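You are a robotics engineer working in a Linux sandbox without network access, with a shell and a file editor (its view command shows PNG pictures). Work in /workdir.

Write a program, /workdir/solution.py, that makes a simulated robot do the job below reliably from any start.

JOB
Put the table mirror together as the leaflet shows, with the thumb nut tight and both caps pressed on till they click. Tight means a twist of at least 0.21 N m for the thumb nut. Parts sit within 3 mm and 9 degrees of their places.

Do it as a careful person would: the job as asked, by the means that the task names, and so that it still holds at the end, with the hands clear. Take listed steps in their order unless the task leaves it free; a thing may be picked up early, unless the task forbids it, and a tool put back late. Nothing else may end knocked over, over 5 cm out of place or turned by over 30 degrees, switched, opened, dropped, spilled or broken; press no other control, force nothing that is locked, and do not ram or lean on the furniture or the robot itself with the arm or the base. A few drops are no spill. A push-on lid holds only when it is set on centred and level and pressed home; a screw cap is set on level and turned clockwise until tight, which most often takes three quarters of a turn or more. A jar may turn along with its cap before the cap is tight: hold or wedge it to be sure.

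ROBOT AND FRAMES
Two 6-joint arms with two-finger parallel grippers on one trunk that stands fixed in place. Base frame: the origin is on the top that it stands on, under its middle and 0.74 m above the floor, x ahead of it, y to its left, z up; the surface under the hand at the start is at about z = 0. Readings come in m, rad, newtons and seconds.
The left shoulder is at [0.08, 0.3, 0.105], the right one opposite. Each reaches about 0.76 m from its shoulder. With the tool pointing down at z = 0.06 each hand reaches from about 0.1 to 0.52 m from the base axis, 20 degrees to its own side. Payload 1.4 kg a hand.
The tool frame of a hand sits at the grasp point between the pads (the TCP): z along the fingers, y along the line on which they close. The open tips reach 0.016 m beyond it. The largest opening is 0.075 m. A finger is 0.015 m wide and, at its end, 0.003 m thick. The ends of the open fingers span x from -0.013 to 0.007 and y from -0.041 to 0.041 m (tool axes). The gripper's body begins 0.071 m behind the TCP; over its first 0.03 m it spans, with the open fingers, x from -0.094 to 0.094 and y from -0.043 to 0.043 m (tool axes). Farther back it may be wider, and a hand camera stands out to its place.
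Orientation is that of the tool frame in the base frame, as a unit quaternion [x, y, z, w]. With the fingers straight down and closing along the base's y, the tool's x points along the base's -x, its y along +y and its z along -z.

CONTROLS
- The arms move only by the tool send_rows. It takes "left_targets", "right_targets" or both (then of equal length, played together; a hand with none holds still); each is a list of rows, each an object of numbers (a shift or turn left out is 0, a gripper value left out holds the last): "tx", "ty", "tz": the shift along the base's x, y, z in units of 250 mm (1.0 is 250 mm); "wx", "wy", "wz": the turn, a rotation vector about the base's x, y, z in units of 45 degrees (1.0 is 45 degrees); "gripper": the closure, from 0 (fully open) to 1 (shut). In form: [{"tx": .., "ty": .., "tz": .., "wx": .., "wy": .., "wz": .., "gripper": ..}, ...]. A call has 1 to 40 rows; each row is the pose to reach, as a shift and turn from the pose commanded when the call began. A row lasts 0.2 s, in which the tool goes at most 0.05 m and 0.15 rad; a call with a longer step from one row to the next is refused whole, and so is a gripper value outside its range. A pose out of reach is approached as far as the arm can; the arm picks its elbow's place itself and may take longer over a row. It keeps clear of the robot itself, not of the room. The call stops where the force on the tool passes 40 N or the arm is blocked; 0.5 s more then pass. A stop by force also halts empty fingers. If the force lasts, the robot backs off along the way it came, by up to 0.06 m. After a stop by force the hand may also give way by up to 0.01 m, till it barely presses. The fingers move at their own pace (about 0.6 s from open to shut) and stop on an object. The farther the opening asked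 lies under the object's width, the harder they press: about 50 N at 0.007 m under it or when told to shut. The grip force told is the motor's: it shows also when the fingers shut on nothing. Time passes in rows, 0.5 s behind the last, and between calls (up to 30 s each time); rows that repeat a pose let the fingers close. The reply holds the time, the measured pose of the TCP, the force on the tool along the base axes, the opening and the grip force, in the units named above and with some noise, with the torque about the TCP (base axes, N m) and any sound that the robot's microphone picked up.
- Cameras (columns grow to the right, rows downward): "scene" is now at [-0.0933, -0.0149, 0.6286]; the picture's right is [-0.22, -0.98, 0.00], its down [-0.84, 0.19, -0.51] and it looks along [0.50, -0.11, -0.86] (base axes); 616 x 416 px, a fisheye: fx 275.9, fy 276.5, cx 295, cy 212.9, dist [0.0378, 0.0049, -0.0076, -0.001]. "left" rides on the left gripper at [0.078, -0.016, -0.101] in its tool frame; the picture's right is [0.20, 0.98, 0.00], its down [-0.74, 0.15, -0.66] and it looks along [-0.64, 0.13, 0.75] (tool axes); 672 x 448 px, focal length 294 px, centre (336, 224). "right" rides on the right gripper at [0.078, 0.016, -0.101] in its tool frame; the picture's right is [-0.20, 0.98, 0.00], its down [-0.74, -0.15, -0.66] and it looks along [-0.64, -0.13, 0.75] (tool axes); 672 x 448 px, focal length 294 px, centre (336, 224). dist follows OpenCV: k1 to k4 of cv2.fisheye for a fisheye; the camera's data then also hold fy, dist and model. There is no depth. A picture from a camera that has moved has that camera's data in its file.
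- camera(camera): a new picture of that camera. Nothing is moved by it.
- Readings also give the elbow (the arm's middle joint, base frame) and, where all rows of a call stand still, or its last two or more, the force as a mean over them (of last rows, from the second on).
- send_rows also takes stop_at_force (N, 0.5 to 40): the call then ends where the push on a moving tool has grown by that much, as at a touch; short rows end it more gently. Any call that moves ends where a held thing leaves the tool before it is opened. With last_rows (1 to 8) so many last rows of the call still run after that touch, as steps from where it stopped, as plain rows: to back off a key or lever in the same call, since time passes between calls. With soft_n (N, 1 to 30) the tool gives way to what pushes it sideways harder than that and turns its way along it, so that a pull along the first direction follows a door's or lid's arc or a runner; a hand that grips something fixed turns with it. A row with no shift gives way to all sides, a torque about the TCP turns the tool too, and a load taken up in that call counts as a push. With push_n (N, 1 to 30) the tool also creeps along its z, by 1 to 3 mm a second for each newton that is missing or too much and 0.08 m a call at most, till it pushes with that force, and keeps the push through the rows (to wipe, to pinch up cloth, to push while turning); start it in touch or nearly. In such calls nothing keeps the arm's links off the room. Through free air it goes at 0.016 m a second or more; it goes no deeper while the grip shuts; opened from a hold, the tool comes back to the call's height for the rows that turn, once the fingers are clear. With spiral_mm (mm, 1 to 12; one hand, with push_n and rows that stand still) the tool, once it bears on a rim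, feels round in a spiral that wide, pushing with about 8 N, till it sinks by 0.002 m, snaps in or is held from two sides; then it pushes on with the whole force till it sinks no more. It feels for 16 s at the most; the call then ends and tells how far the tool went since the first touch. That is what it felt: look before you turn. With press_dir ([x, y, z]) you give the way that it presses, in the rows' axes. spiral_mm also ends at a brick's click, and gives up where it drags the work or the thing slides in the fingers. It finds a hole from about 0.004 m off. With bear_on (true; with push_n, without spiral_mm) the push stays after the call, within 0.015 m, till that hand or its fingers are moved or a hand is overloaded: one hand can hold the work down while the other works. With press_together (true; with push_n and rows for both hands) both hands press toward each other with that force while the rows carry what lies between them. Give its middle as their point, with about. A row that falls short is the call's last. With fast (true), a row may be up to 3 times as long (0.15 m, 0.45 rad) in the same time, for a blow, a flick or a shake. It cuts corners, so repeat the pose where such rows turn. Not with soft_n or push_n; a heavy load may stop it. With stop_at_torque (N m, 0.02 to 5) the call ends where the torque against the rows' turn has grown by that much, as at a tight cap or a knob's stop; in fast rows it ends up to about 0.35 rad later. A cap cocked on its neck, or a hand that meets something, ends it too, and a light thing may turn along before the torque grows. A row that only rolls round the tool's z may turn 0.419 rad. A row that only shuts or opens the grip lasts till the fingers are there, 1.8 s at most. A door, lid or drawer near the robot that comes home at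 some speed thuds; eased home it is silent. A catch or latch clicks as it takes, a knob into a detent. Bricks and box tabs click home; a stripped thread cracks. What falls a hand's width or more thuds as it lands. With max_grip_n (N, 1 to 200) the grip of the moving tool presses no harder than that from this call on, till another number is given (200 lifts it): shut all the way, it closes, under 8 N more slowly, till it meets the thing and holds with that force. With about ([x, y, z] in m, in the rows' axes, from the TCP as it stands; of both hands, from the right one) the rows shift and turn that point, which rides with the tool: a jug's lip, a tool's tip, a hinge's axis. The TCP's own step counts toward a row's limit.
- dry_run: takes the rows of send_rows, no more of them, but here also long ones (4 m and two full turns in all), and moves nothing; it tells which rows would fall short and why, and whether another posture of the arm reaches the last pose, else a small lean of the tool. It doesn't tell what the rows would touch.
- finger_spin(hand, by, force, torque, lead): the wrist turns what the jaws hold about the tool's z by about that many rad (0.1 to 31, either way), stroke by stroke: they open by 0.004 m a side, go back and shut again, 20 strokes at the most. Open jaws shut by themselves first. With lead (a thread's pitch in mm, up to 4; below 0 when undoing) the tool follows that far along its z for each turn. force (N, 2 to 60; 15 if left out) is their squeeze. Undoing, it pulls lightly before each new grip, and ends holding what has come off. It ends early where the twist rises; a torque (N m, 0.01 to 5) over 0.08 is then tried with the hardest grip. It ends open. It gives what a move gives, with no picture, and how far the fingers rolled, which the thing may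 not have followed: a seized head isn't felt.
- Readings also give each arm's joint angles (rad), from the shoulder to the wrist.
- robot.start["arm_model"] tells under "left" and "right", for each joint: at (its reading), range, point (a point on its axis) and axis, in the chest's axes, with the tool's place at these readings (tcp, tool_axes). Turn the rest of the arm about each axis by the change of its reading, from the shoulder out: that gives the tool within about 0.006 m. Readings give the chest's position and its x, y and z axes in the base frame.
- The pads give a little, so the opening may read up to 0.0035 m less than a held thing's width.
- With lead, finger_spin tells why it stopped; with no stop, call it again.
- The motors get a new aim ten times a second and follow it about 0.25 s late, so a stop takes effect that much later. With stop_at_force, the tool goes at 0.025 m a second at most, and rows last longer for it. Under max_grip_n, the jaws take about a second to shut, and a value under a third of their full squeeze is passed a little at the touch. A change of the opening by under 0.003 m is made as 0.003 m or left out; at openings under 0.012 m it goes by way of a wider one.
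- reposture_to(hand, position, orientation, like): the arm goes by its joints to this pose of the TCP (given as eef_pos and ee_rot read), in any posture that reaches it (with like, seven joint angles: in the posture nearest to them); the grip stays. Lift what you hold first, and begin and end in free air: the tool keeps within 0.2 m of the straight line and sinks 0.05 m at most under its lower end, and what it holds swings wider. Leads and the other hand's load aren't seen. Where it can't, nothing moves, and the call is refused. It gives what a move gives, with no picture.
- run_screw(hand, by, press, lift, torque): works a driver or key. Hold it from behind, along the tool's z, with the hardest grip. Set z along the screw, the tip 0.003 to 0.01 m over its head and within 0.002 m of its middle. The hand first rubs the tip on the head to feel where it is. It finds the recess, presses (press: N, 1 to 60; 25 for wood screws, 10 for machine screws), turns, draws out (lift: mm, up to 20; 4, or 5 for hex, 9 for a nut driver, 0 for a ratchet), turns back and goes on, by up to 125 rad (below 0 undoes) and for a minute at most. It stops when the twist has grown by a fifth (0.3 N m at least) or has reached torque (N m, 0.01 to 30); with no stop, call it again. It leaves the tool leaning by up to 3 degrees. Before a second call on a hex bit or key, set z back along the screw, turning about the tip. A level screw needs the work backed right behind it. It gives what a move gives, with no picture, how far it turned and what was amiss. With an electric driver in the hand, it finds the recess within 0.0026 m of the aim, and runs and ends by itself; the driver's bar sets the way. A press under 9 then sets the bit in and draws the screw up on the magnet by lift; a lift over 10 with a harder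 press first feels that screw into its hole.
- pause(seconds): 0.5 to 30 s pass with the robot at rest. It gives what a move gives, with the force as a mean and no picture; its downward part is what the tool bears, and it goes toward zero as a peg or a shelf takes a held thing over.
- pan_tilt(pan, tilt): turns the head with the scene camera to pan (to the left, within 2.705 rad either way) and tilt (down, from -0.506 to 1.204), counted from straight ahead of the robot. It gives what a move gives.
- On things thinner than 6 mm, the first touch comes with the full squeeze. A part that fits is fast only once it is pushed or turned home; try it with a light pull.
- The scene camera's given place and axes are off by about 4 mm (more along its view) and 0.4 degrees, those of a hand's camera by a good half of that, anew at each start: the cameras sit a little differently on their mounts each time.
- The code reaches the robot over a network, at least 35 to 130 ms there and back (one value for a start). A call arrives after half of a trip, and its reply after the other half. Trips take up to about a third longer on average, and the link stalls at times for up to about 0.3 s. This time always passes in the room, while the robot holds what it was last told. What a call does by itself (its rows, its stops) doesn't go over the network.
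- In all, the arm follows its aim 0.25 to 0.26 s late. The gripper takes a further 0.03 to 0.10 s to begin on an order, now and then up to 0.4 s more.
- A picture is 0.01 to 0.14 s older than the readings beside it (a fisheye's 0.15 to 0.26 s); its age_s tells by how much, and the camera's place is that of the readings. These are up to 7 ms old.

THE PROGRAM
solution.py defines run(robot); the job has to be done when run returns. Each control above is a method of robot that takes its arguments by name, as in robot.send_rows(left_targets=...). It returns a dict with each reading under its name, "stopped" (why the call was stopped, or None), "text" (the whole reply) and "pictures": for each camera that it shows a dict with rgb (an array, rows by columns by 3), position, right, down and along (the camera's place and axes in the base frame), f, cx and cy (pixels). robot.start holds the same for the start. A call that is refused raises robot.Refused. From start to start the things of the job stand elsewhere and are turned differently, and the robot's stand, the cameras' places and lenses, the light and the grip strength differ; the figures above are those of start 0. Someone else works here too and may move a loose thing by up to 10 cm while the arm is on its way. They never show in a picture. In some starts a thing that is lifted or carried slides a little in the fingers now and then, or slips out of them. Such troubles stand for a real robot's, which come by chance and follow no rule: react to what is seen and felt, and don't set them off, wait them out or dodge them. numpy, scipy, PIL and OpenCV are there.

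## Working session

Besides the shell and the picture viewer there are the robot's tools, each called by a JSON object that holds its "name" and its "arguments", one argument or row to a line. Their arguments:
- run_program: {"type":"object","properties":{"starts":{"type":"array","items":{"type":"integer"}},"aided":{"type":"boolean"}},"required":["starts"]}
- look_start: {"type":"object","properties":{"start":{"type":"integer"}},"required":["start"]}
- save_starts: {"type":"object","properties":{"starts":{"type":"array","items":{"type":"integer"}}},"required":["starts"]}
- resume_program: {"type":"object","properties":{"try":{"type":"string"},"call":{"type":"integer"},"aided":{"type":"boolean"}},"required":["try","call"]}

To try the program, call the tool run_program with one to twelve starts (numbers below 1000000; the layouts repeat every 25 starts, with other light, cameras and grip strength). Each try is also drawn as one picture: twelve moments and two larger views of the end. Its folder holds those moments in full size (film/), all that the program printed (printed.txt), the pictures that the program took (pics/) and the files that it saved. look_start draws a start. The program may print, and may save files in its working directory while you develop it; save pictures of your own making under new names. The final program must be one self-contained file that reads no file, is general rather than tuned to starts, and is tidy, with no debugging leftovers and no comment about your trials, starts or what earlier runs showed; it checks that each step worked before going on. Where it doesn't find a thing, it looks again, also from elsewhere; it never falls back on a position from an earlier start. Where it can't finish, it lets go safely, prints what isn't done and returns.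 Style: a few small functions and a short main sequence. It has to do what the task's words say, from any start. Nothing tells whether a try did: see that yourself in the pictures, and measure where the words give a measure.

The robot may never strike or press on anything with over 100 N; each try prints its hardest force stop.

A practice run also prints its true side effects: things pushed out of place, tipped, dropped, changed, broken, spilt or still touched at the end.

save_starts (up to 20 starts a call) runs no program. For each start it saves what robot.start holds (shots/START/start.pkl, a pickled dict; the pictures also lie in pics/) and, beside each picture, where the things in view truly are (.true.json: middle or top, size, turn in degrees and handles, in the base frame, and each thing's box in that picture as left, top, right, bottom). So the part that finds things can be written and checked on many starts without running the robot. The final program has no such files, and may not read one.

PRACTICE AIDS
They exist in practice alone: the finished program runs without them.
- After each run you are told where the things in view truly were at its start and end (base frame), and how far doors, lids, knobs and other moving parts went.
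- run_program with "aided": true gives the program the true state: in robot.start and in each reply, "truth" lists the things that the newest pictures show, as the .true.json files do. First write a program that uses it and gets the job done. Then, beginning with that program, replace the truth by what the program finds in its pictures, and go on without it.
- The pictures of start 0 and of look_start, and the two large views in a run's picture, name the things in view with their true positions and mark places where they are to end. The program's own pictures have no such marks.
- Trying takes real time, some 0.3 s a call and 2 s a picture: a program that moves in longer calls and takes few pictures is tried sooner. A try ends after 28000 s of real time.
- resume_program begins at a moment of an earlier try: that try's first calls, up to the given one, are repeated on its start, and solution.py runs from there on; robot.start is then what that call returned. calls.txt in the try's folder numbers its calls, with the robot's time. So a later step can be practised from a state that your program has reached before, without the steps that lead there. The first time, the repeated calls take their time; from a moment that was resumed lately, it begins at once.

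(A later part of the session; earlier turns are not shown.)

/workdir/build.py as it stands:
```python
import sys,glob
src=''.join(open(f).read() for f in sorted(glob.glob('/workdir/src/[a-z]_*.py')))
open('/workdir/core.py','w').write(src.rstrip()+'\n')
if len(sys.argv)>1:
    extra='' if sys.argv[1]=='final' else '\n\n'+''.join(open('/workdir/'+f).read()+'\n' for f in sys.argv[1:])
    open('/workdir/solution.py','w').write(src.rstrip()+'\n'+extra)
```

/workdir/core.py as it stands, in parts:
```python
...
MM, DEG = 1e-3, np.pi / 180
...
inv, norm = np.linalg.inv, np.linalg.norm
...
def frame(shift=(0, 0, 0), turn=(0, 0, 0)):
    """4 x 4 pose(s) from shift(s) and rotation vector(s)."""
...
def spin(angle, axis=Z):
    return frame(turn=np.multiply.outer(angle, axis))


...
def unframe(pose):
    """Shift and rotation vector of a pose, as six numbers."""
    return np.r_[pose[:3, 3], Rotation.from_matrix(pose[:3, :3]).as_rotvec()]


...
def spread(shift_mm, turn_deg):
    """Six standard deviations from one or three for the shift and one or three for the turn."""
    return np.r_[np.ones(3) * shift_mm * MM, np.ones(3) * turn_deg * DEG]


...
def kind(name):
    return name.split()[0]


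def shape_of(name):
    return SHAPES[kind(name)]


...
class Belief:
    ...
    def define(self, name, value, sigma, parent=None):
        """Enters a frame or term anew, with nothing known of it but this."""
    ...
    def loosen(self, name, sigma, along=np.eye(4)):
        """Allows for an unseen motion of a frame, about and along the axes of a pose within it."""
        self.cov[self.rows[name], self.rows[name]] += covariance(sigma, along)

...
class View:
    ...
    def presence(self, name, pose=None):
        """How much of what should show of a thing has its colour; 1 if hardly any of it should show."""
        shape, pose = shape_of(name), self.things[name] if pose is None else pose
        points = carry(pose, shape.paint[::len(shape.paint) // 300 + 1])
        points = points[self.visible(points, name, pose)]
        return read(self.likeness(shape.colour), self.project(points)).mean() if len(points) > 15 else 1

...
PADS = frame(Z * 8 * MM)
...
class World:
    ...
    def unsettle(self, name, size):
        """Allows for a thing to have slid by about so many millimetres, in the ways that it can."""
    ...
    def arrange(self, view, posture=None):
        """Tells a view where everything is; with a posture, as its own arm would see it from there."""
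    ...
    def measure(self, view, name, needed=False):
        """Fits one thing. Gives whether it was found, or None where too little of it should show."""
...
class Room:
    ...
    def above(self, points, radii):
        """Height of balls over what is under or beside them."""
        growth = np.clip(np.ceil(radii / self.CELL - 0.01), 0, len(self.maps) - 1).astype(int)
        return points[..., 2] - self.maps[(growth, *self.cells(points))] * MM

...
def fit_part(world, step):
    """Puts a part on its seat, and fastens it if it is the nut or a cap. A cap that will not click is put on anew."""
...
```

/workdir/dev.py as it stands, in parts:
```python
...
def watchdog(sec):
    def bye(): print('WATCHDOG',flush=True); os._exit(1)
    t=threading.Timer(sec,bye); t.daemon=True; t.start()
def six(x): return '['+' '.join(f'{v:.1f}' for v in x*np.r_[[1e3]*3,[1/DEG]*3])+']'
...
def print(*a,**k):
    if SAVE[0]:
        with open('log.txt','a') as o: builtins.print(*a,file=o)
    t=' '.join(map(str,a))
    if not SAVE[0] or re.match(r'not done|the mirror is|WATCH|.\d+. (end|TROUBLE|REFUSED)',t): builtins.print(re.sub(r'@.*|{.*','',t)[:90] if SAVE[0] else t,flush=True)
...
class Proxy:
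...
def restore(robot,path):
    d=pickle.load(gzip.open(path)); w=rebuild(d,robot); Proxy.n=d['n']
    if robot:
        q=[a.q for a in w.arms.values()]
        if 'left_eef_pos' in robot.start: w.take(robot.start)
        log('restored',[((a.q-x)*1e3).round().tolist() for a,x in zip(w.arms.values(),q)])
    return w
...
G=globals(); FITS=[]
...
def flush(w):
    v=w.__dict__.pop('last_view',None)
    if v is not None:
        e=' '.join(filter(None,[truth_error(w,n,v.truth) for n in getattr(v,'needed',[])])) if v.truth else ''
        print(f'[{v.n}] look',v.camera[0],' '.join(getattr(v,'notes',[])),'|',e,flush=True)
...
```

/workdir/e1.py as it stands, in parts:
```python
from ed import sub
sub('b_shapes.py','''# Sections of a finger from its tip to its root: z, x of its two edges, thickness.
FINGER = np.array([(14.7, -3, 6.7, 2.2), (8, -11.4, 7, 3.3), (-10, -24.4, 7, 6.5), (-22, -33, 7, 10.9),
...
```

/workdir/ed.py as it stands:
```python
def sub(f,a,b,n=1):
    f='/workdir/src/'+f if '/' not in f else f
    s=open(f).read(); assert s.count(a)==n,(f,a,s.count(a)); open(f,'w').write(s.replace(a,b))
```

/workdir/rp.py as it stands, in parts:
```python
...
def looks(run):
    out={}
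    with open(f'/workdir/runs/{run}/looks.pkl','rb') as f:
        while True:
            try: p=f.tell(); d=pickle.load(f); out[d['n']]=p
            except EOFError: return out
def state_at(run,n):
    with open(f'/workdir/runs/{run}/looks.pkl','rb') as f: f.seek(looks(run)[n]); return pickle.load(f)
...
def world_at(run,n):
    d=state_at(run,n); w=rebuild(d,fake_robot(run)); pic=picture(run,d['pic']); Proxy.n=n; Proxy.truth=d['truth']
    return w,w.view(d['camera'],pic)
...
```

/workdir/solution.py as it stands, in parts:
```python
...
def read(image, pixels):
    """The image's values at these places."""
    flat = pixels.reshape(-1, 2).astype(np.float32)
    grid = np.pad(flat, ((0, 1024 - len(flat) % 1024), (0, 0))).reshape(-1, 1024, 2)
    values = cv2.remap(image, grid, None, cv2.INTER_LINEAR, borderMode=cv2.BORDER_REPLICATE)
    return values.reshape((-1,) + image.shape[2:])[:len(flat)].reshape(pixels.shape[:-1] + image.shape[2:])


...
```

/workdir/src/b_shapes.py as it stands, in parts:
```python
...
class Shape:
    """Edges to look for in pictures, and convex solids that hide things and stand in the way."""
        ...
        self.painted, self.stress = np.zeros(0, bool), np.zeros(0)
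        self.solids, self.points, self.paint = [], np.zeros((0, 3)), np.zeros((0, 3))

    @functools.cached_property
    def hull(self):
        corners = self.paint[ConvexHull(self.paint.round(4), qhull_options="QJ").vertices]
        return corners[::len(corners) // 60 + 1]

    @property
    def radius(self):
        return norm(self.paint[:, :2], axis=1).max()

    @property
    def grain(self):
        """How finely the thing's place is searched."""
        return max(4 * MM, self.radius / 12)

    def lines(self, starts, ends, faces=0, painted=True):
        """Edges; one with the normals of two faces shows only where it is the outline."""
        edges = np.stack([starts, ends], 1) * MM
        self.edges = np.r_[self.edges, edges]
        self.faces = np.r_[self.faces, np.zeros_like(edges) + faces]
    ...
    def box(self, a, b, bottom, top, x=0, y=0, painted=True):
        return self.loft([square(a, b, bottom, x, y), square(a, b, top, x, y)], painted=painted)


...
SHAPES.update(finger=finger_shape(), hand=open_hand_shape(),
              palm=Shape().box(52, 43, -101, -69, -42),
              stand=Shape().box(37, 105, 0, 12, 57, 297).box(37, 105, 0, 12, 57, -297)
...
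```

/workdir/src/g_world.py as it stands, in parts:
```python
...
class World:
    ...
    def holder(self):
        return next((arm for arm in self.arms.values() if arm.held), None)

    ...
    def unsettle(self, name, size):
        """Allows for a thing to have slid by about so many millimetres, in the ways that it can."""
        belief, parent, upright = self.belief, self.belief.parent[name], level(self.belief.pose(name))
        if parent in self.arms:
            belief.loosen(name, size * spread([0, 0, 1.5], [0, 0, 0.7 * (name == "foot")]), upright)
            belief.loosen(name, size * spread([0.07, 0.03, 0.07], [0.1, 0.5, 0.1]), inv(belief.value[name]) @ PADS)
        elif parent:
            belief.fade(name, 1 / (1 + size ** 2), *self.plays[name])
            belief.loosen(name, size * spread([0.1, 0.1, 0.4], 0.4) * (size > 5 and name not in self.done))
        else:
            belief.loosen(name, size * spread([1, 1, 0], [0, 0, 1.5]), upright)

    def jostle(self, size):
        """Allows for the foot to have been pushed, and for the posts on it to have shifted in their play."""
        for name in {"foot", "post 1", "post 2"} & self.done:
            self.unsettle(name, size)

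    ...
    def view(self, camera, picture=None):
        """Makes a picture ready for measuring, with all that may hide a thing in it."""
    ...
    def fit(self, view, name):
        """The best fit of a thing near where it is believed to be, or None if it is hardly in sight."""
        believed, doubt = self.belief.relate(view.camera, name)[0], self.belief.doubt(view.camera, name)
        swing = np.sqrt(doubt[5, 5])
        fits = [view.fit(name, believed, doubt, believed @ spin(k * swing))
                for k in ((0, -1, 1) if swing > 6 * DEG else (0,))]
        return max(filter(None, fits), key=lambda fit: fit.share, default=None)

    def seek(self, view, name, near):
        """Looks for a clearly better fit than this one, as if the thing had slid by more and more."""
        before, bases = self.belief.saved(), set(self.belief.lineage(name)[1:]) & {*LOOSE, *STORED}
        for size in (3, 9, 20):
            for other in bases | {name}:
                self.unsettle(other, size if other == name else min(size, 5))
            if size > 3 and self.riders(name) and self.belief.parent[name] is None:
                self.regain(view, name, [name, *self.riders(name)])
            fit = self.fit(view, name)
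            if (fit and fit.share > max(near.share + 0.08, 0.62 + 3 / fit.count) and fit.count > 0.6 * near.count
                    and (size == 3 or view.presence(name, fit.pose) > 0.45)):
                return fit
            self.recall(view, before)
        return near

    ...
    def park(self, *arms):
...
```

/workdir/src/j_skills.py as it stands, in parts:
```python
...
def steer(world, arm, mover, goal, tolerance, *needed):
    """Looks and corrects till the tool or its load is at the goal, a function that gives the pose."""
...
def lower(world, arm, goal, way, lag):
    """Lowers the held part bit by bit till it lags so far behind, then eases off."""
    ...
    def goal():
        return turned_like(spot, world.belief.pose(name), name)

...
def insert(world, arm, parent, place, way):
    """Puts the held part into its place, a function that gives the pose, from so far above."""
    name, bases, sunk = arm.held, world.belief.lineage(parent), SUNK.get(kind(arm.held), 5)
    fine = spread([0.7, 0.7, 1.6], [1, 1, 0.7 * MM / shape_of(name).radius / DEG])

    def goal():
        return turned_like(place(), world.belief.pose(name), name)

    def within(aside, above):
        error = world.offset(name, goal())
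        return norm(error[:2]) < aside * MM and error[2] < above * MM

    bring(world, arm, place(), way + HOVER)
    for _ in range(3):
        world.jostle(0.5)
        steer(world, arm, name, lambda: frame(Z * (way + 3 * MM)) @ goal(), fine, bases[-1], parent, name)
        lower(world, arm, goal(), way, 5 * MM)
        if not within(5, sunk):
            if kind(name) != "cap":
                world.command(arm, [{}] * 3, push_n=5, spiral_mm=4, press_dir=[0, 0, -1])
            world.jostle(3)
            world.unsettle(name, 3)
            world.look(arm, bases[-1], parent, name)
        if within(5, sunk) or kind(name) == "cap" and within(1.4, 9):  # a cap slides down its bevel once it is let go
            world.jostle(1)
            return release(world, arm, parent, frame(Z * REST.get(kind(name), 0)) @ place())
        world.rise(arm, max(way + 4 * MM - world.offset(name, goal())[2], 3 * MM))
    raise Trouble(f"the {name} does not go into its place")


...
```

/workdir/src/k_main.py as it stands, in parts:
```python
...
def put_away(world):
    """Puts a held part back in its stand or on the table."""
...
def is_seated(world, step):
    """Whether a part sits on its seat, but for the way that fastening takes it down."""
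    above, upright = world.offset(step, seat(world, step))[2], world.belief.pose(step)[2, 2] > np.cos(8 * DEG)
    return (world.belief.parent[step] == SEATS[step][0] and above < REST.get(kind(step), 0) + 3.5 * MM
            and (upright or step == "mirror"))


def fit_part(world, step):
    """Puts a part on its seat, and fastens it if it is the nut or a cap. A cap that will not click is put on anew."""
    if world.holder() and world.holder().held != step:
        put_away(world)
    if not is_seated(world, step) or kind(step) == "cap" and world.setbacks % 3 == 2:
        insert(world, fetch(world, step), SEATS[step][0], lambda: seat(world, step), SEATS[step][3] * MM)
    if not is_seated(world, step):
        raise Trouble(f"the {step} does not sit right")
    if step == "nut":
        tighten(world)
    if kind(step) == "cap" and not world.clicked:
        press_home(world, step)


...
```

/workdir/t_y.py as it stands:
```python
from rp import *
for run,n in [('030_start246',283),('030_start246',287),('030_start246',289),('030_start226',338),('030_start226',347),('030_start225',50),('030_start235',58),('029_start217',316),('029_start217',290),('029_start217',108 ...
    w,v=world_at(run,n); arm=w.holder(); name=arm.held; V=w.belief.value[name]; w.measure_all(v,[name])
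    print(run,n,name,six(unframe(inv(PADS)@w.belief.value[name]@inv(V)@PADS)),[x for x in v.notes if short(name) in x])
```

View /tmp/a.png

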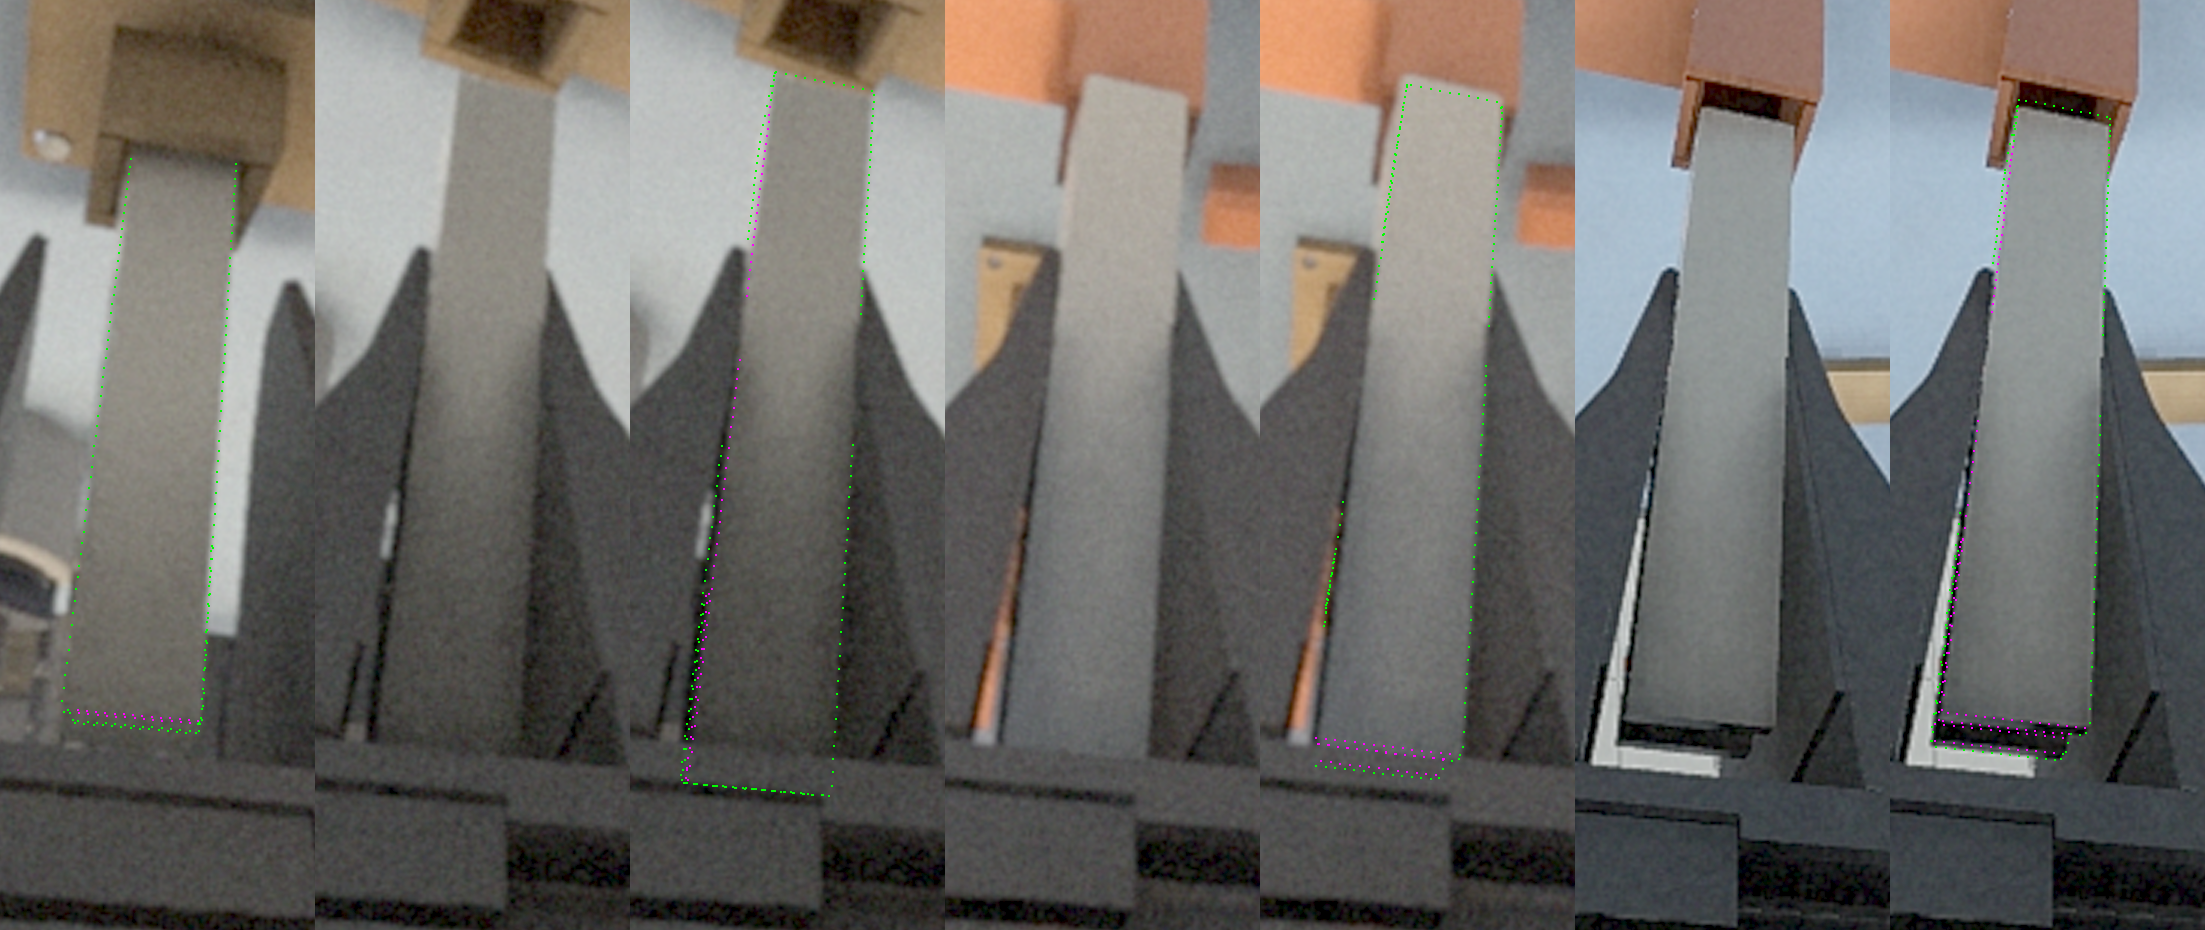

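```bash
cd /workdir; export OMP_NUM_THREADS=1; cat > t_held.py <<'E'
"""single-look in-hand errors: every look of a held part starts from the pose at the pick"""
from rp import *
import os
kinds=sys.argv[1].split(','); exec(sys.argv[2] if len(sys.argv)>2 else '')
G['log']=G['say']=lambda *a:None; G['flush']=lambda w:None
res=collections.defaultdict(list)
for run in sorted(os.listdir('runs')):
    if int(run[:3])<29 or not os.path.exists(f'runs/{run}/looks.pkl'): continue
    prev=None
    for n in sorted(looks(run)):
        d=state_at(run,n); held=[(s,a['held']) for s,a in d['arms'].items() if a['held']]
        if not held: prev=None; continue
        s,name=held[0]
        if kind(name) not in kinds or d['camera']!=s: continue
        if not prev or prev[0]!=name: prev=[name,d['b'][0][name],0]
        prev[2]+=1
        if prev[2]>4: continue
        w,v=world_at(run,n); b=w.belief; b.define(name,prev[1],spread(0,0),s); b.loosen(name,spread([0.7,0.2,0.7],[0.5,1,0.5]),inv(prev[1])@PADS); w.unsettle(name,3); w.arrange(v)
        v.near=None; ok=w.measure(v,name,True); e=unframe(inv(PADS)@b.value[name]@inv(prev[1])@PADS); f=v.fits[name]
        res[kind(name)].append((run[-3:],n,name,e,f.share if f else 0,v.near,ok))
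for k,r in res.items():
    E=np.array([x[3] for x in r]); S=np.array([x[4] for x in r])
    builtins.print(k,len(r),'mean',six(E.mean(0)),'sd',six(E.std(0)),'share',np.percentile(S,[5,25,50]),'seeks',sum(bool(x[5]) for x in r),'miss',sum(not x[6] for x in r))
    for x in r:
        if abs(x[3][4])>(6 if k=='cap' else 2.5)*DEG or norm(x[3][:3])>3*MM or not x[6]: builtins.print('   ',*x[:3],six(x[3]),f'{x[4]:.2f}',x[5],x[6])
E
(timeout 550 python t_held.py post > /tmp/h0.txt 2>&1 &
timeout 550 python t_held.py post "SHAPES['palm']=Shape().box(56,43,-101,-69,-38)" > /tmp/h1.txt 2>&1; wait); cat /tmp/h0.txt /tmp/h1.txt
```

```text
post 134 mean [-0.2 0.0 -0.2 0.0 -0.7 -0.0] sd [0.4 0.1 1.1 0.2 0.5 0.1] share [0.84 0.89 0.92] seeks 0 miss 0
    217 290 post 2 [0.4 0.0 3.4 -0.2 -1.1 0.1] 0.90 None True
    217 293 post 2 [0.4 0.0 3.5 -0.1 -1.0 0.0] 0.91 None True
    217 295 post 2 [0.3 0.0 3.6 -0.1 -1.0 0.0] 0.90 None True
    225 297 post 2 [1.0 -0.1 2.9 0.6 -1.2 -0.0] 0.97 None True
    225 301 post 2 [0.9 -0.1 3.0 0.5 -1.1 -0.0] 0.99 None True
    226 338 post 2 [-1.7 0.1 -4.7 0.4 0.3 0.2] 0.85 None True
    226 340 post 2 [-1.3 -0.0 -5.1 -0.0 -0.9 0.3] 0.76 None True
    226 347 post 2 [-1.5 -0.1 -4.9 0.3 -0.4 0.1] 0.92 None True
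    226 350 post 2 [-1.8 -0.0 -4.5 0.2 -0.1 0.2] 0.85 None True
post 134 mean [-0.2 0.0 -0.3 0.0 -0.8 -0.1] sd [0.4 0.1 1.0 0.2 0.4 0.1] share [0.85 0.91 0.94] seeks 3 miss 0
    217 290 post 2 [0.4 0.0 3.4 -0.2 -1.1 0.1] 0.90 None True
    217 293 post 2 [0.4 0.0 3.5 -0.1 -1.0 0.0] 0.91 None True
    217 295 post 2 [0.3 0.0 3.6 -0.1 -1.0 0.0] 0.90 None True
    225 297 post 2 [1.0 -0.1 2.9 0.6 -1.2 -0.0] 0.96 None True
    225 301 post 2 [0.9 -0.1 3.0 0.5 -1.1 -0.1] 0.99 None True
    226 338 post 2 [-1.5 0.2 -3.4 0.4 -0.5 0.2] 0.76 67>2mm> True
    226 340 post 2 [-1.2 -0.0 -4.9 0.0 -1.4 0.5] 0.81 65>1mm> True
    226 347 post 2 [-1.5 -0.1 -5.2 0.4 -0.4 0.3] 0.88 None True
    226 350 post 2 [-1.4 -0.0 -3.7 0.1 -1.8 0.3] 0.77 54>5mm> True
```

```bash
cd /workdir; export OMP_NUM_THREADS=1; python - <<'E'
from ed import sub
sub('b_shapes.py',"palm=Shape().box(52, 43, -101, -69, -42)","palm=Shape().box(55, 43, -101, -69, -39)")
E
python build.py; grep -A2 "^FINGER = " src_v5/b_shapes.py; 
(timeout 570 python t_held.py cap,column,nut,crossbar,mirror > /tmp/h0.txt 2>&1 &
timeout 570 python t_held.py cap,column,nut,crossbar,mirror "FINGER_LOOPS[:,:2,1]=0; SHAPES['finger']=finger_shape()" > /tmp/h1.txt 2>&1; wait); cat /tmp/h0.txt; echo; cat /tmp/h1.txt
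```

```text
FINGER = np.array([(14.7, -3, 6.7, 2.2), (8, -11.4, 7, 3.3), (-10, -24.4, 7, 6.5), (-22, -33, 7, 10.9),
                   (-50, -64, 7, 22.6), (-71, -94, 10, 27), (-88, -94, 10, 27)])
FINGER_LOOPS = np.array([[(a, 0, z), (b, 0, z), (b, t, z), (a, t, z)] for z, a, b, t in FINGER])
column 72 mean [-0.0 -0.0 0.0 -0.0 0.2 0.0] sd [0.4 0.0 0.7 0.2 0.3 0.0] share [0.74 0.88 0.96] seeks 0 miss 0
crossbar 73 mean [0.2 0.0 -0.1 0.0 0.0 -0.0] sd [0.5 0.1 1.1 0.3 0.3 0.1] share [0.81 0.87 0.92] seeks 1 miss 0
    217 108 crossbar [0.4 -0.0 4.0 -0.0 -0.2 0.1] 0.97 None True
    217 110 crossbar [0.4 -0.0 4.1 -0.1 -0.1 0.1] 0.93 None True
    217 112 crossbar [0.4 -0.0 4.0 -0.0 -0.1 0.1] 1.00 None True
nut 73 mean [-0.7 -0.1 -0.6 0.0 -0.3 -0.0] sd [3.3 0.2 6.2 0.2 0.6 0.2] share [0.73 0.82 0.88] seeks 3 miss 0
    242 152 nut [-28.7 1.3 -52.9 0.8 -4.0 1.2] 0.92 74>58mm> True
mirror 65 mean [1.4 0.0 1.4 -0.0 0.5 0.0] sd [4.2 0.1 4.7 0.3 1.0 0.1] share [0.74 0.84 0.88] seeks 3 miss 0
    217 316 mirror [17.0 -0.6 19.9 0.1 2.8 0.5] 0.66 None True
    217 319 mirror [17.6 0.1 18.9 -1.1 3.8 -0.1] 0.85 57>5mm> True
    217 322 mirror [17.5 -0.0 18.1 -0.8 3.1 0.0] 0.84 None True
    217 326 mirror [18.7 -0.1 20.3 -1.1 5.9 0.2] 0.80 70>4mm> True
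    235 356 mirror [1.3 0.1 3.6 -0.1 0.0 0.2] 0.93 None True
    235 359 mirror [1.2 0.1 3.7 -0.2 -0.2 0.2] 0.91 None True
    235 364 mirror [1.3 0.1 3.7 -0.2 -0.3 0.2] 0.90 None True
cap 149 mean [0.1 -0.0 -0.1 0.0 1.0 -0.0] sd [0.4 0.1 0.4 0.2 1.6 0.2] share [0.8  0.86 0.91] seeks 6 miss 0
    205 427 cap 2 [1.6 -0.3 1.2 -0.2 13.0 -0.2] 0.85 74>3mm> True
    228 390 cap 2 [0.7 0.1 0.6 0.1 6.2 0.0] 0.90 71>0mm> True
    228 392 cap 2 [0.7 -0.0 0.6 0.0 6.1 -0.1] 0.84 None True
    235 429 cap 2 [0.4 0.6 1.8 -1.3 8.3 -1.4] 0.86 76>2mm> True

column 72 mean [-0.0 -0.0 0.0 -0.0 0.2 0.0] sd [0.4 0.0 0.7 0.2 0.2 0.0] share [0.72 0.88 0.96] seeks 0 miss 0
crossbar 73 mean [0.2 0.0 -0.0 0.0 -0.0 0.0] sd [0.4 0.1 1.1 0.3 0.3 0.2] share [0.84 0.89 0.92] seeks 2 miss 0
    217 108 crossbar [0.4 -0.1 4.1 0.0 -0.2 0.1] 0.97 None True
    217 110 crossbar [0.4 0.0 4.0 -0.1 -0.2 0.1] 0.91 None True
    217 112 crossbar [0.4 0.0 4.0 -0.0 -0.2 0.1] 0.95 None True
nut 73 mean [-0.3 -0.1 0.1 0.0 -0.3 -0.1] sd [0.4 0.1 0.6 0.2 0.4 0.2] share [0.73 0.82 0.86] seeks 1 miss 0
mirror 65 mean [1.1 0.1 1.1 -0.1 0.5 0.0] sd [3.7 0.1 4.0 0.5 1.1 0.3] share [0.73 0.81 0.89] seeks 4 miss 1
    213 358 mirror [5.2 1.0 6.9 -3.5 7.2 1.8] 0.75 64>9mm> True
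    217 316 mirror [0.0 -0.0 0.0 -0.0 0.0 -0.0] 0.51 None False
    217 319 mirror [16.9 0.1 18.0 -1.0 3.2 0.1] 0.81 58>4mm> True
    217 322 mirror [17.5 -0.0 17.9 -0.8 3.2 0.1] 0.89 65>5mm> True
    217 326 mirror [17.7 0.0 18.8 -1.0 3.6 -0.1] 0.75 38>13mm> True
    235 356 mirror [1.3 0.1 3.6 -0.1 -0.0 0.2] 0.96 None True
    235 359 mirror [1.3 0.1 3.7 -0.2 -0.3 0.2] 0.93 None True
    235 364 mirror [1.0 0.1 3.7 -0.2 0.6 0.3] 0.94 None True
cap 149 mean [0.1 -0.0 -0.1 0.0 0.9 0.0] sd [0.4 0.1 0.4 0.1 1.5 0.2] share [0.79 0.86 0.91] seeks 5 miss 0
    205 427 cap 2 [1.3 -0.2 1.5 -0.3 12.4 -0.3] 0.83 74>3mm> True
    228 390 cap 2 [0.7 0.1 0.5 0.1 6.3 0.0] 0.88 75>0mm> True
    228 392 cap 2 [0.7 -0.1 0.6 0.0 6.2 -0.1] 0.86 None True
```

```bash
cd /workdir; export OMP_NUM_THREADS=1; python - <<'E'
from ed import sub
sub('g_world.py','''            belief.loosen(name, size * spread([0, 0, 1.5], [0, 0, 0.7 * (name == "foot")]), upright)
''','''            slide = min(1.5 * size, np.ptp(shape_of(name).points[:, 2]) / MM / 3)
            belief.loosen(name, spread([0, 0, slide], [0, 0, 0.7 * size * (name == "foot")]), upright)
''')
sub('j_skills.py','''    """Puts the held part into its place, a function that gives the pose, from so far above."""
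''','''    """Puts the held part into its place, a function that gives the pose, from so far above.

    How the part leans between the pads is hard to see, so after a setback other leans are tried as well.
    """
''')
sub('j_skills.py','''    for _ in range(3):
        world.jostle(0.5)
        steer(world, arm, name, lambda: frame(Z * (way + 3 * MM)) @ goal(), fine, bases[-1], parent, name)
        lower(world, arm, goal(), way, 5 * MM)
''','''    for lean in np.array([0, 1, -1]) * (0, 4, 8)[world.setbacks % 3] * DEG:
        tilt = spin(lean, world.belief.value[name][1, :3])
        world.jostle(0.5)
        steer(world, arm, name, lambda: frame(Z * (way + 3 * MM)) @ goal() @ tilt, fine, bases[-1], parent, name)
        lower(world, arm, goal() @ tilt, way, 5 * MM)
''')
E
cat > x1.py <<'E'
def run(robot):
    watchdog(900); robot=Proxy(robot); w=restore(robot,'/workdir/st246.pkl'); w.setbacks=1
    for k in range(2):
        try: fit_part(w,'post 1'); break
        except Trouble as t: w.setbacks+=1
    w.park(); w.view('scene'); flush(w)
E
python build.py dev.py x1.py
```

```text
(no output)
```

{"name": "resume_program", "arguments": {
  "try": "030_start246",
  "call": 307,
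  "aided": true
}}

```text
start 246: the program ran to its end; ended at 835 s after 84 calls; force stops 0; side effects: tm post1 is still touched; picture: runs/032_start246/film.png
truly, at the start (base frame, m): mirror foot middle [0.31, -0.101, 0.044], turned 140.0 degrees; cream column middle [0.442, -0.025, 0.025], turned -140.0 degrees; crossbar middle [0.239, 0.196, 0.016], turned 69.0 degrees; forked post middle [0.396, 0.153, 0.059], turned -90.0 degrees; forked post middle [0.396, 0.087, 0.059], turned -90.0 degrees; round mirror middle [0.396, -0.34, 0.08], turned -90.0 degrees; thumb nut middle [0.447, -0.206, 0.008], turned -148.0 degrees; post cap middle [0.185, -0.06, 0.009], turned 29.0 degrees; leaflet middle [0.624, -0.094, 0.133], turned -90.0 degrees
truly, at the end (base frame, m): mirror foot middle [0.237, 0.24, 0.132], turned 93.0 degrees; cream column middle [0.238, 0.241, 0.129], turned -58.0 degrees; crossbar middle [0.231, 0.232, 0.169], turned 93.0 degrees; forked post middle [0.396, 0.153, 0.059], turned -90.0 degrees; forked post middle [0.214, 0.306, 0.24], turned -90.0 degrees; round mirror middle [0.396, -0.34, 0.08], turned -90.0 degrees; thumb nut middle [0.231, 0.232, 0.17], turned 67.0 degrees; post cap middle [0.295, -0.494, 0.009], turned -131.0 degrees; post cap middle [0.185, -0.06, 0.009], turned 29.0 degrees
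,-3,-0 y-0 t0/0) pos1(9,-5,3 y2 t6/17)
[354] look l pos1 83/186 foo 98/78 cro 97/112 pos2 80/176 col 83/61 nut 92/221 | foo(3,-2,-1 y-0 t0/0) cro(3,-2,-0 y-1 t0/0) pos1(9,-4,2 y2 t0/11)
[354] steered post 1 [0.1 -0.3 -0.5 0.2 0.2 0.4] 3 calls
[357] lowered post 1 [-0.3 0.5 23.0 0.4 -1.1 0.0]
[358] send_rows  the left tool went since the first touch: [0.0018, 0.0013, -0.0051]
[359] look l pos1 76>13mm>86/148 foo 92/96 cro 89/111 hol 99/131 pos2 87/154 col 80/74 nut 89/221 | foo(1,-2,-1 y-1 t0/0) cro(2,-2,-0 y-0 t0/0) pos1(5,-3,-2 y1 t20/12)
[361] look l pos1 75/169 foo 92/92 cro 99/107 hol 97/127 pos2 85/132 col 86/79 nut 90/223 | foo(3,-2,-1 y-0 t0/0) cro(3,-2,-0 y-0 t0/0) pos1(6,-3,-0 y1 t16/10)
[364] look l pos1 68/219 foo 88/176 cro 96/98 hol 99/55 col 82/57 nut 89/201 cap1 96/108 | foo(2,-2,-1 y-1 t0/0) cro(2,-2,-0 y-0 t0/0) pos1(4,-3,-0 y1 t10/15)
[368] look l pos1 78/223 foo 90/160 cro 95/101 hol 97/61 pos2 79/34 col 89/58 nut 88/204 cap1 96/109 | foo(2,-2,-1 y-1 t0/0) cro(2,-2,-0 y-0 t0/0) pos1(4,-3,0 y1 t9/13)
[370] look l pos1 81/230 foo 86/156 cro 94/97 hol 97/62 pos2 74/39 col 91/62 nut 89/208 cap1 96/94 | foo(2,-2,-1 y-1 t0/0) cro(2,-2,-0 y-0 t0/0) pos1(3,-2,-0 y2 t9/12)
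[372] steered post 1 [-0.2 -0.6 -0.2 0.1 0.2 -0.1] 12 calls
[375] lowered post 1 [-0.0 -4.4 21.0 0.3 -0.6 0.2]
[376] send_rows STOP the left tool went since the first touch: [0.003, 0.0005, -0.0065] | stopped in row 3 (left hand): it sank and bears again, or is held from two sides; the commanded pose is now the measured one
[377] look l pos1 84/198 foo 94/132 cro 94/88 hol 99/62 col 96/68 nut 95/220 cap1 95/79 | foo(2,-2,-1 y-1 t0/0) cro(2,-2,-0 y-1 t0/0) pos1(3,-2,-0 y1 t9/11)
[379] look l pos1 79/231 foo 91/134 cro 92/87 hol 96/62 !pos2 67/25 p0.9 col 88/64 nut 88/212 cap1 97/81 | foo(2,-2,-1 y-0 t0/0) cro(3,-2,-0 y-1 t0/0) pos1(3,-2,0 y1 t10/11)
[382] look l pos1 87/230 foo 93/88 cro 98/107 hol 97/127 pos2 84/175 col 94/74 nut 95/217 cap1 84/27 | foo(3,-2,-1 y-0 t0/0) cro(3,-2,-0 y-1 t0/0) pos1(2,-2,1 y2 t8/6)
[382] steered post 1 [0.1 -0.1 -0.2 -0.2 0.3 0.4] 4 calls
[386] lowered post 1 [-0.3 2.6 13.5 0.8 -0.8 1.0]
[387] send_rows  the left tool went since the first touch: [0.0005, -0.0009, -0.0048]
[388] look l pos1 88/172 foo 88/105 cro 98/104 hol 98/116 pos2 84/120 col 91/97 nut 91/228 | foo(1,-2,-1 y-0 t0/0) cro(2,-2,-0 y-1 t0/0) pos1(2,-2,3 y2 t8/7)
[389] TROUBLE the post 1 does not go into its place @ _run_module_as_main>_run_code>run>fit_part>insert
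[391] look s  |
```

```bash
cd /workdir; export OMP_NUM_THREADS=1; python - <<'E'
from ed import sub
sub('j_skills.py','''    """Puts the held part into its place, a function that gives the pose, from so far above.

    How the part leans between the pads is hard to see, so after a setback other leans are tried as well.
    """
''','''    """Puts the held part into its place, a function that gives the pose, from so far above."""
''')
sub('j_skills.py','''    for lean in np.array([0, 1, -1]) * (0, 4, 8)[world.setbacks % 3] * DEG:
        tilt = spin(lean, world.belief.value[name][1, :3])
        world.jostle(0.5)
        steer(world, arm, name, lambda: frame(Z * (way + 3 * MM)) @ goal() @ tilt, fine, bases[-1], parent, name)
        lower(world, arm, goal() @ tilt, way, 5 * MM)
''','''    for _ in range(3):
        world.jostle(0.5)
        steer(world, arm, name, lambda: frame(Z * (way + 3 * MM)) @ goal(), fine, bases[-1], parent, name)
        lower(world, arm, goal(), way, 5 * MM)
''')
sub('g_world.py','''        """Looks for a clearly better fit than this one, as if the thing had slid by more and more."""
''','''        """Looks for a clearly better fit, as if the thing had slid by more and more. A new lean must gain more."""
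''')
sub('g_world.py','''            fit = self.fit(view, name)
            if (fit and fit.share > max(near.share + 0.08, 0.62 + 3 / fit.count) and fit.count > 0.6 * near.count
                    and (size == 3 or view.presence(name, fit.pose) > 0.45)):
''','''            fit = self.fit(view, name) or near
            gain = 0.08 + 10 * shape_of(name).height * norm((fit.pose - near.pose)[:3, 2])
            if (fit.share > max(near.share + gain, 0.62 + 3 / fit.count) and fit.count > 0.6 * near.count
                    and (size == 3 or view.presence(name, fit.pose) > 0.45)):
''')
sub('g_world.py',"np.ptp(shape_of(name).points[:, 2]) / MM / 3","shape_of(name).height / MM / 3")
sub('b_shapes.py','''    @property
    def grain(self):''','''    @property
    def height(self):
        return np.ptp(self.points[:, 2])

    @property
    def grain(self):''')
sub('k_main.py','''    """Puts a part on its seat, and fastens it if it is the nut or a cap. A cap that will not click is put on anew."""
    if world.holder() and world.holder().held != step:
        put_away(world)
    if not is_seated(world, step) or kind(step) == "cap" and world.setbacks % 3 == 2:
''','''    """Puts a part on its seat, and fastens it if it is the nut or a cap. One that keeps failing is taken anew."""
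    anew = world.setbacks % 3 == 2
    if world.holder() and (anew or world.holder().held != step):
        put_away(world)
    if not is_seated(world, step) or anew and kind(step) == "cap":
''')
E
python build.py; timeout 300 python t_y.py | grep -v "^\["; timeout 200 python mock.py "[3]" v 2>&1 | tail -30 | cut -c1-220
```

```text
030_start246 283 post 1 [0.5 -0.1 -0.0 -0.1 0.6 0.0] ['pos1 87/161']
030_start246 287 post 1 [0.4 -0.1 -0.8 -0.9 -2.2 -0.9] ['pos1 66>1mm>79/186']
030_start246 289 post 1 [1.1 -0.1 2.2 -0.1 -0.8 0.2] ['pos1 84/151']
030_start226 338 post 2 [-0.4 0.1 -2.1 -0.6 -3.8 0.3] ['pos2 78/119']
030_start226 347 post 2 [-0.1 -0.2 -3.2 -0.3 -0.9 0.1] ['pos2 78/155']
030_start225 50 foot [6.3 1.6 30.0 -1.9 2.7 -14.9] ['foo 15>8mm>64/206']
030_start235 58 foot [-2.3 0.3 26.3 0.3 -1.7 0.2] ['foo 81/166']
029_start217 316 mirror [16.9 -0.5 19.5 0.1 2.3 0.4] ['mir 43>30mm>64/129']
029_start217 290 post 2 [0.7 0.0 3.7 0.1 -0.4 0.1] ['pos2 92/173']
029_start217 108 crossbar [-0.1 0.1 4.3 -0.1 -0.6 0.2] ['cro 95/46']
029_start202 106 crossbar [0.2 0.1 -2.0 -0.1 0.3 -0.5] ['cro 86/84']
029_start202 350 cap 1 [0.7 -0.0 0.9 0.1 5.4 0.0] ['cap1 95/80']
030_start235 425 cap 2 [0.6 0.6 1.7 -1.7 9.0 -1.4] ['cap2 72>2mm>84/99']
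030_start242 148 nut [-2.1 0.1 -1.3 -0.1 -0.0 0.1] ['nut 70/158']
030_start228 392 cap 2 [0.8 0.0 1.1 0.1 5.7 -0.0] ['cap2 94/80']
030_start235 356 mirror [1.5 0.0 3.6 -0.1 -0.5 0.2] ['mir 95/64']
[158] released mirror crossbar [0.0 0.0 0.0 0.0 0.0 0.0]
done: mirror
[158] choice left 2 3.3
[159] NO ROUTE, rising
[160] NO ROUTE, rising
[161] NO ROUTE, rising
[162] TROUBLE no free way for the left arm @ assemble>fit_part>fetch>pick>reach_for>approach>travel
setback: no free way for the left arm
[162] choice left 2 3.3
[162] NO ROUTE, rising
[165] steered left [-0.5 0.0 -0.9 -0.0 0.0 0.0] 0 calls
[165] at cap 1 pitch 30 roll 0 up -0.9
[166] in hand cap 1 [0.2 -0.0 0.4 0.0 -0.0 -0.0] w22.8
[168] steered cap 1 [0.0 0.0 -0.0 0.0 -0.0 -0.0] 1 calls
[172] lowered cap 1 [0.0 0.0 -3.0 0.0 -0.0 -0.0]
[173] released cap 1 post 1 [0.0 0.0 0.0 0.0 0.0 0.0]
[173] choice left 32 1.0
[175] steered left [0.0 -0.0 -0.0 0.0 0.0 -0.0] 1 calls
done: cap 1
[178] choice right 2 2.9
[181] steered right [-0.5 -0.0 -0.9 0.0 0.0 -0.0] 0 calls
[181] at cap 2 pitch 30 roll 0 up -0.9
[182] in hand cap 2 [0.4 0.0 0.8 -0.0 -0.0 -0.0] w22.8
[184] steered cap 2 [0.0 0.0 -0.0 0.0 -0.0 0.0] 1 calls
[188] lowered cap 2 [0.0 0.0 -3.0 0.0 -0.0 0.0]
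[189] released cap 2 post 2 [0.0 0.0 0.0 0.0 0.0 0.0]
[189] choice right 55 0.9
[191] steered right [0.0 0.0 -0.0 -0.0 0.0 0.0] 1 calls
done: cap 2
3 54s 390 MB 9 195 [280 -40  90] 20.1 18.0|foo0|stay 16.5 16.5|col15|cro12|nut0|nut0|stay 11.7 11.7|pos115|pos215|stay 8.4 8.4|mir35|NO ROUTE, rising|NO ROUTE, rising|NO ROUTE, rising|no free way for the left arm|NO ROUT
```

```bash
cd /workdir; rm -rf src_v6; cp -r src src_v6; python build.py dev.py; python -c "import ast;ast.parse(open('solution.py').read())"
```

```text
(no output)
```

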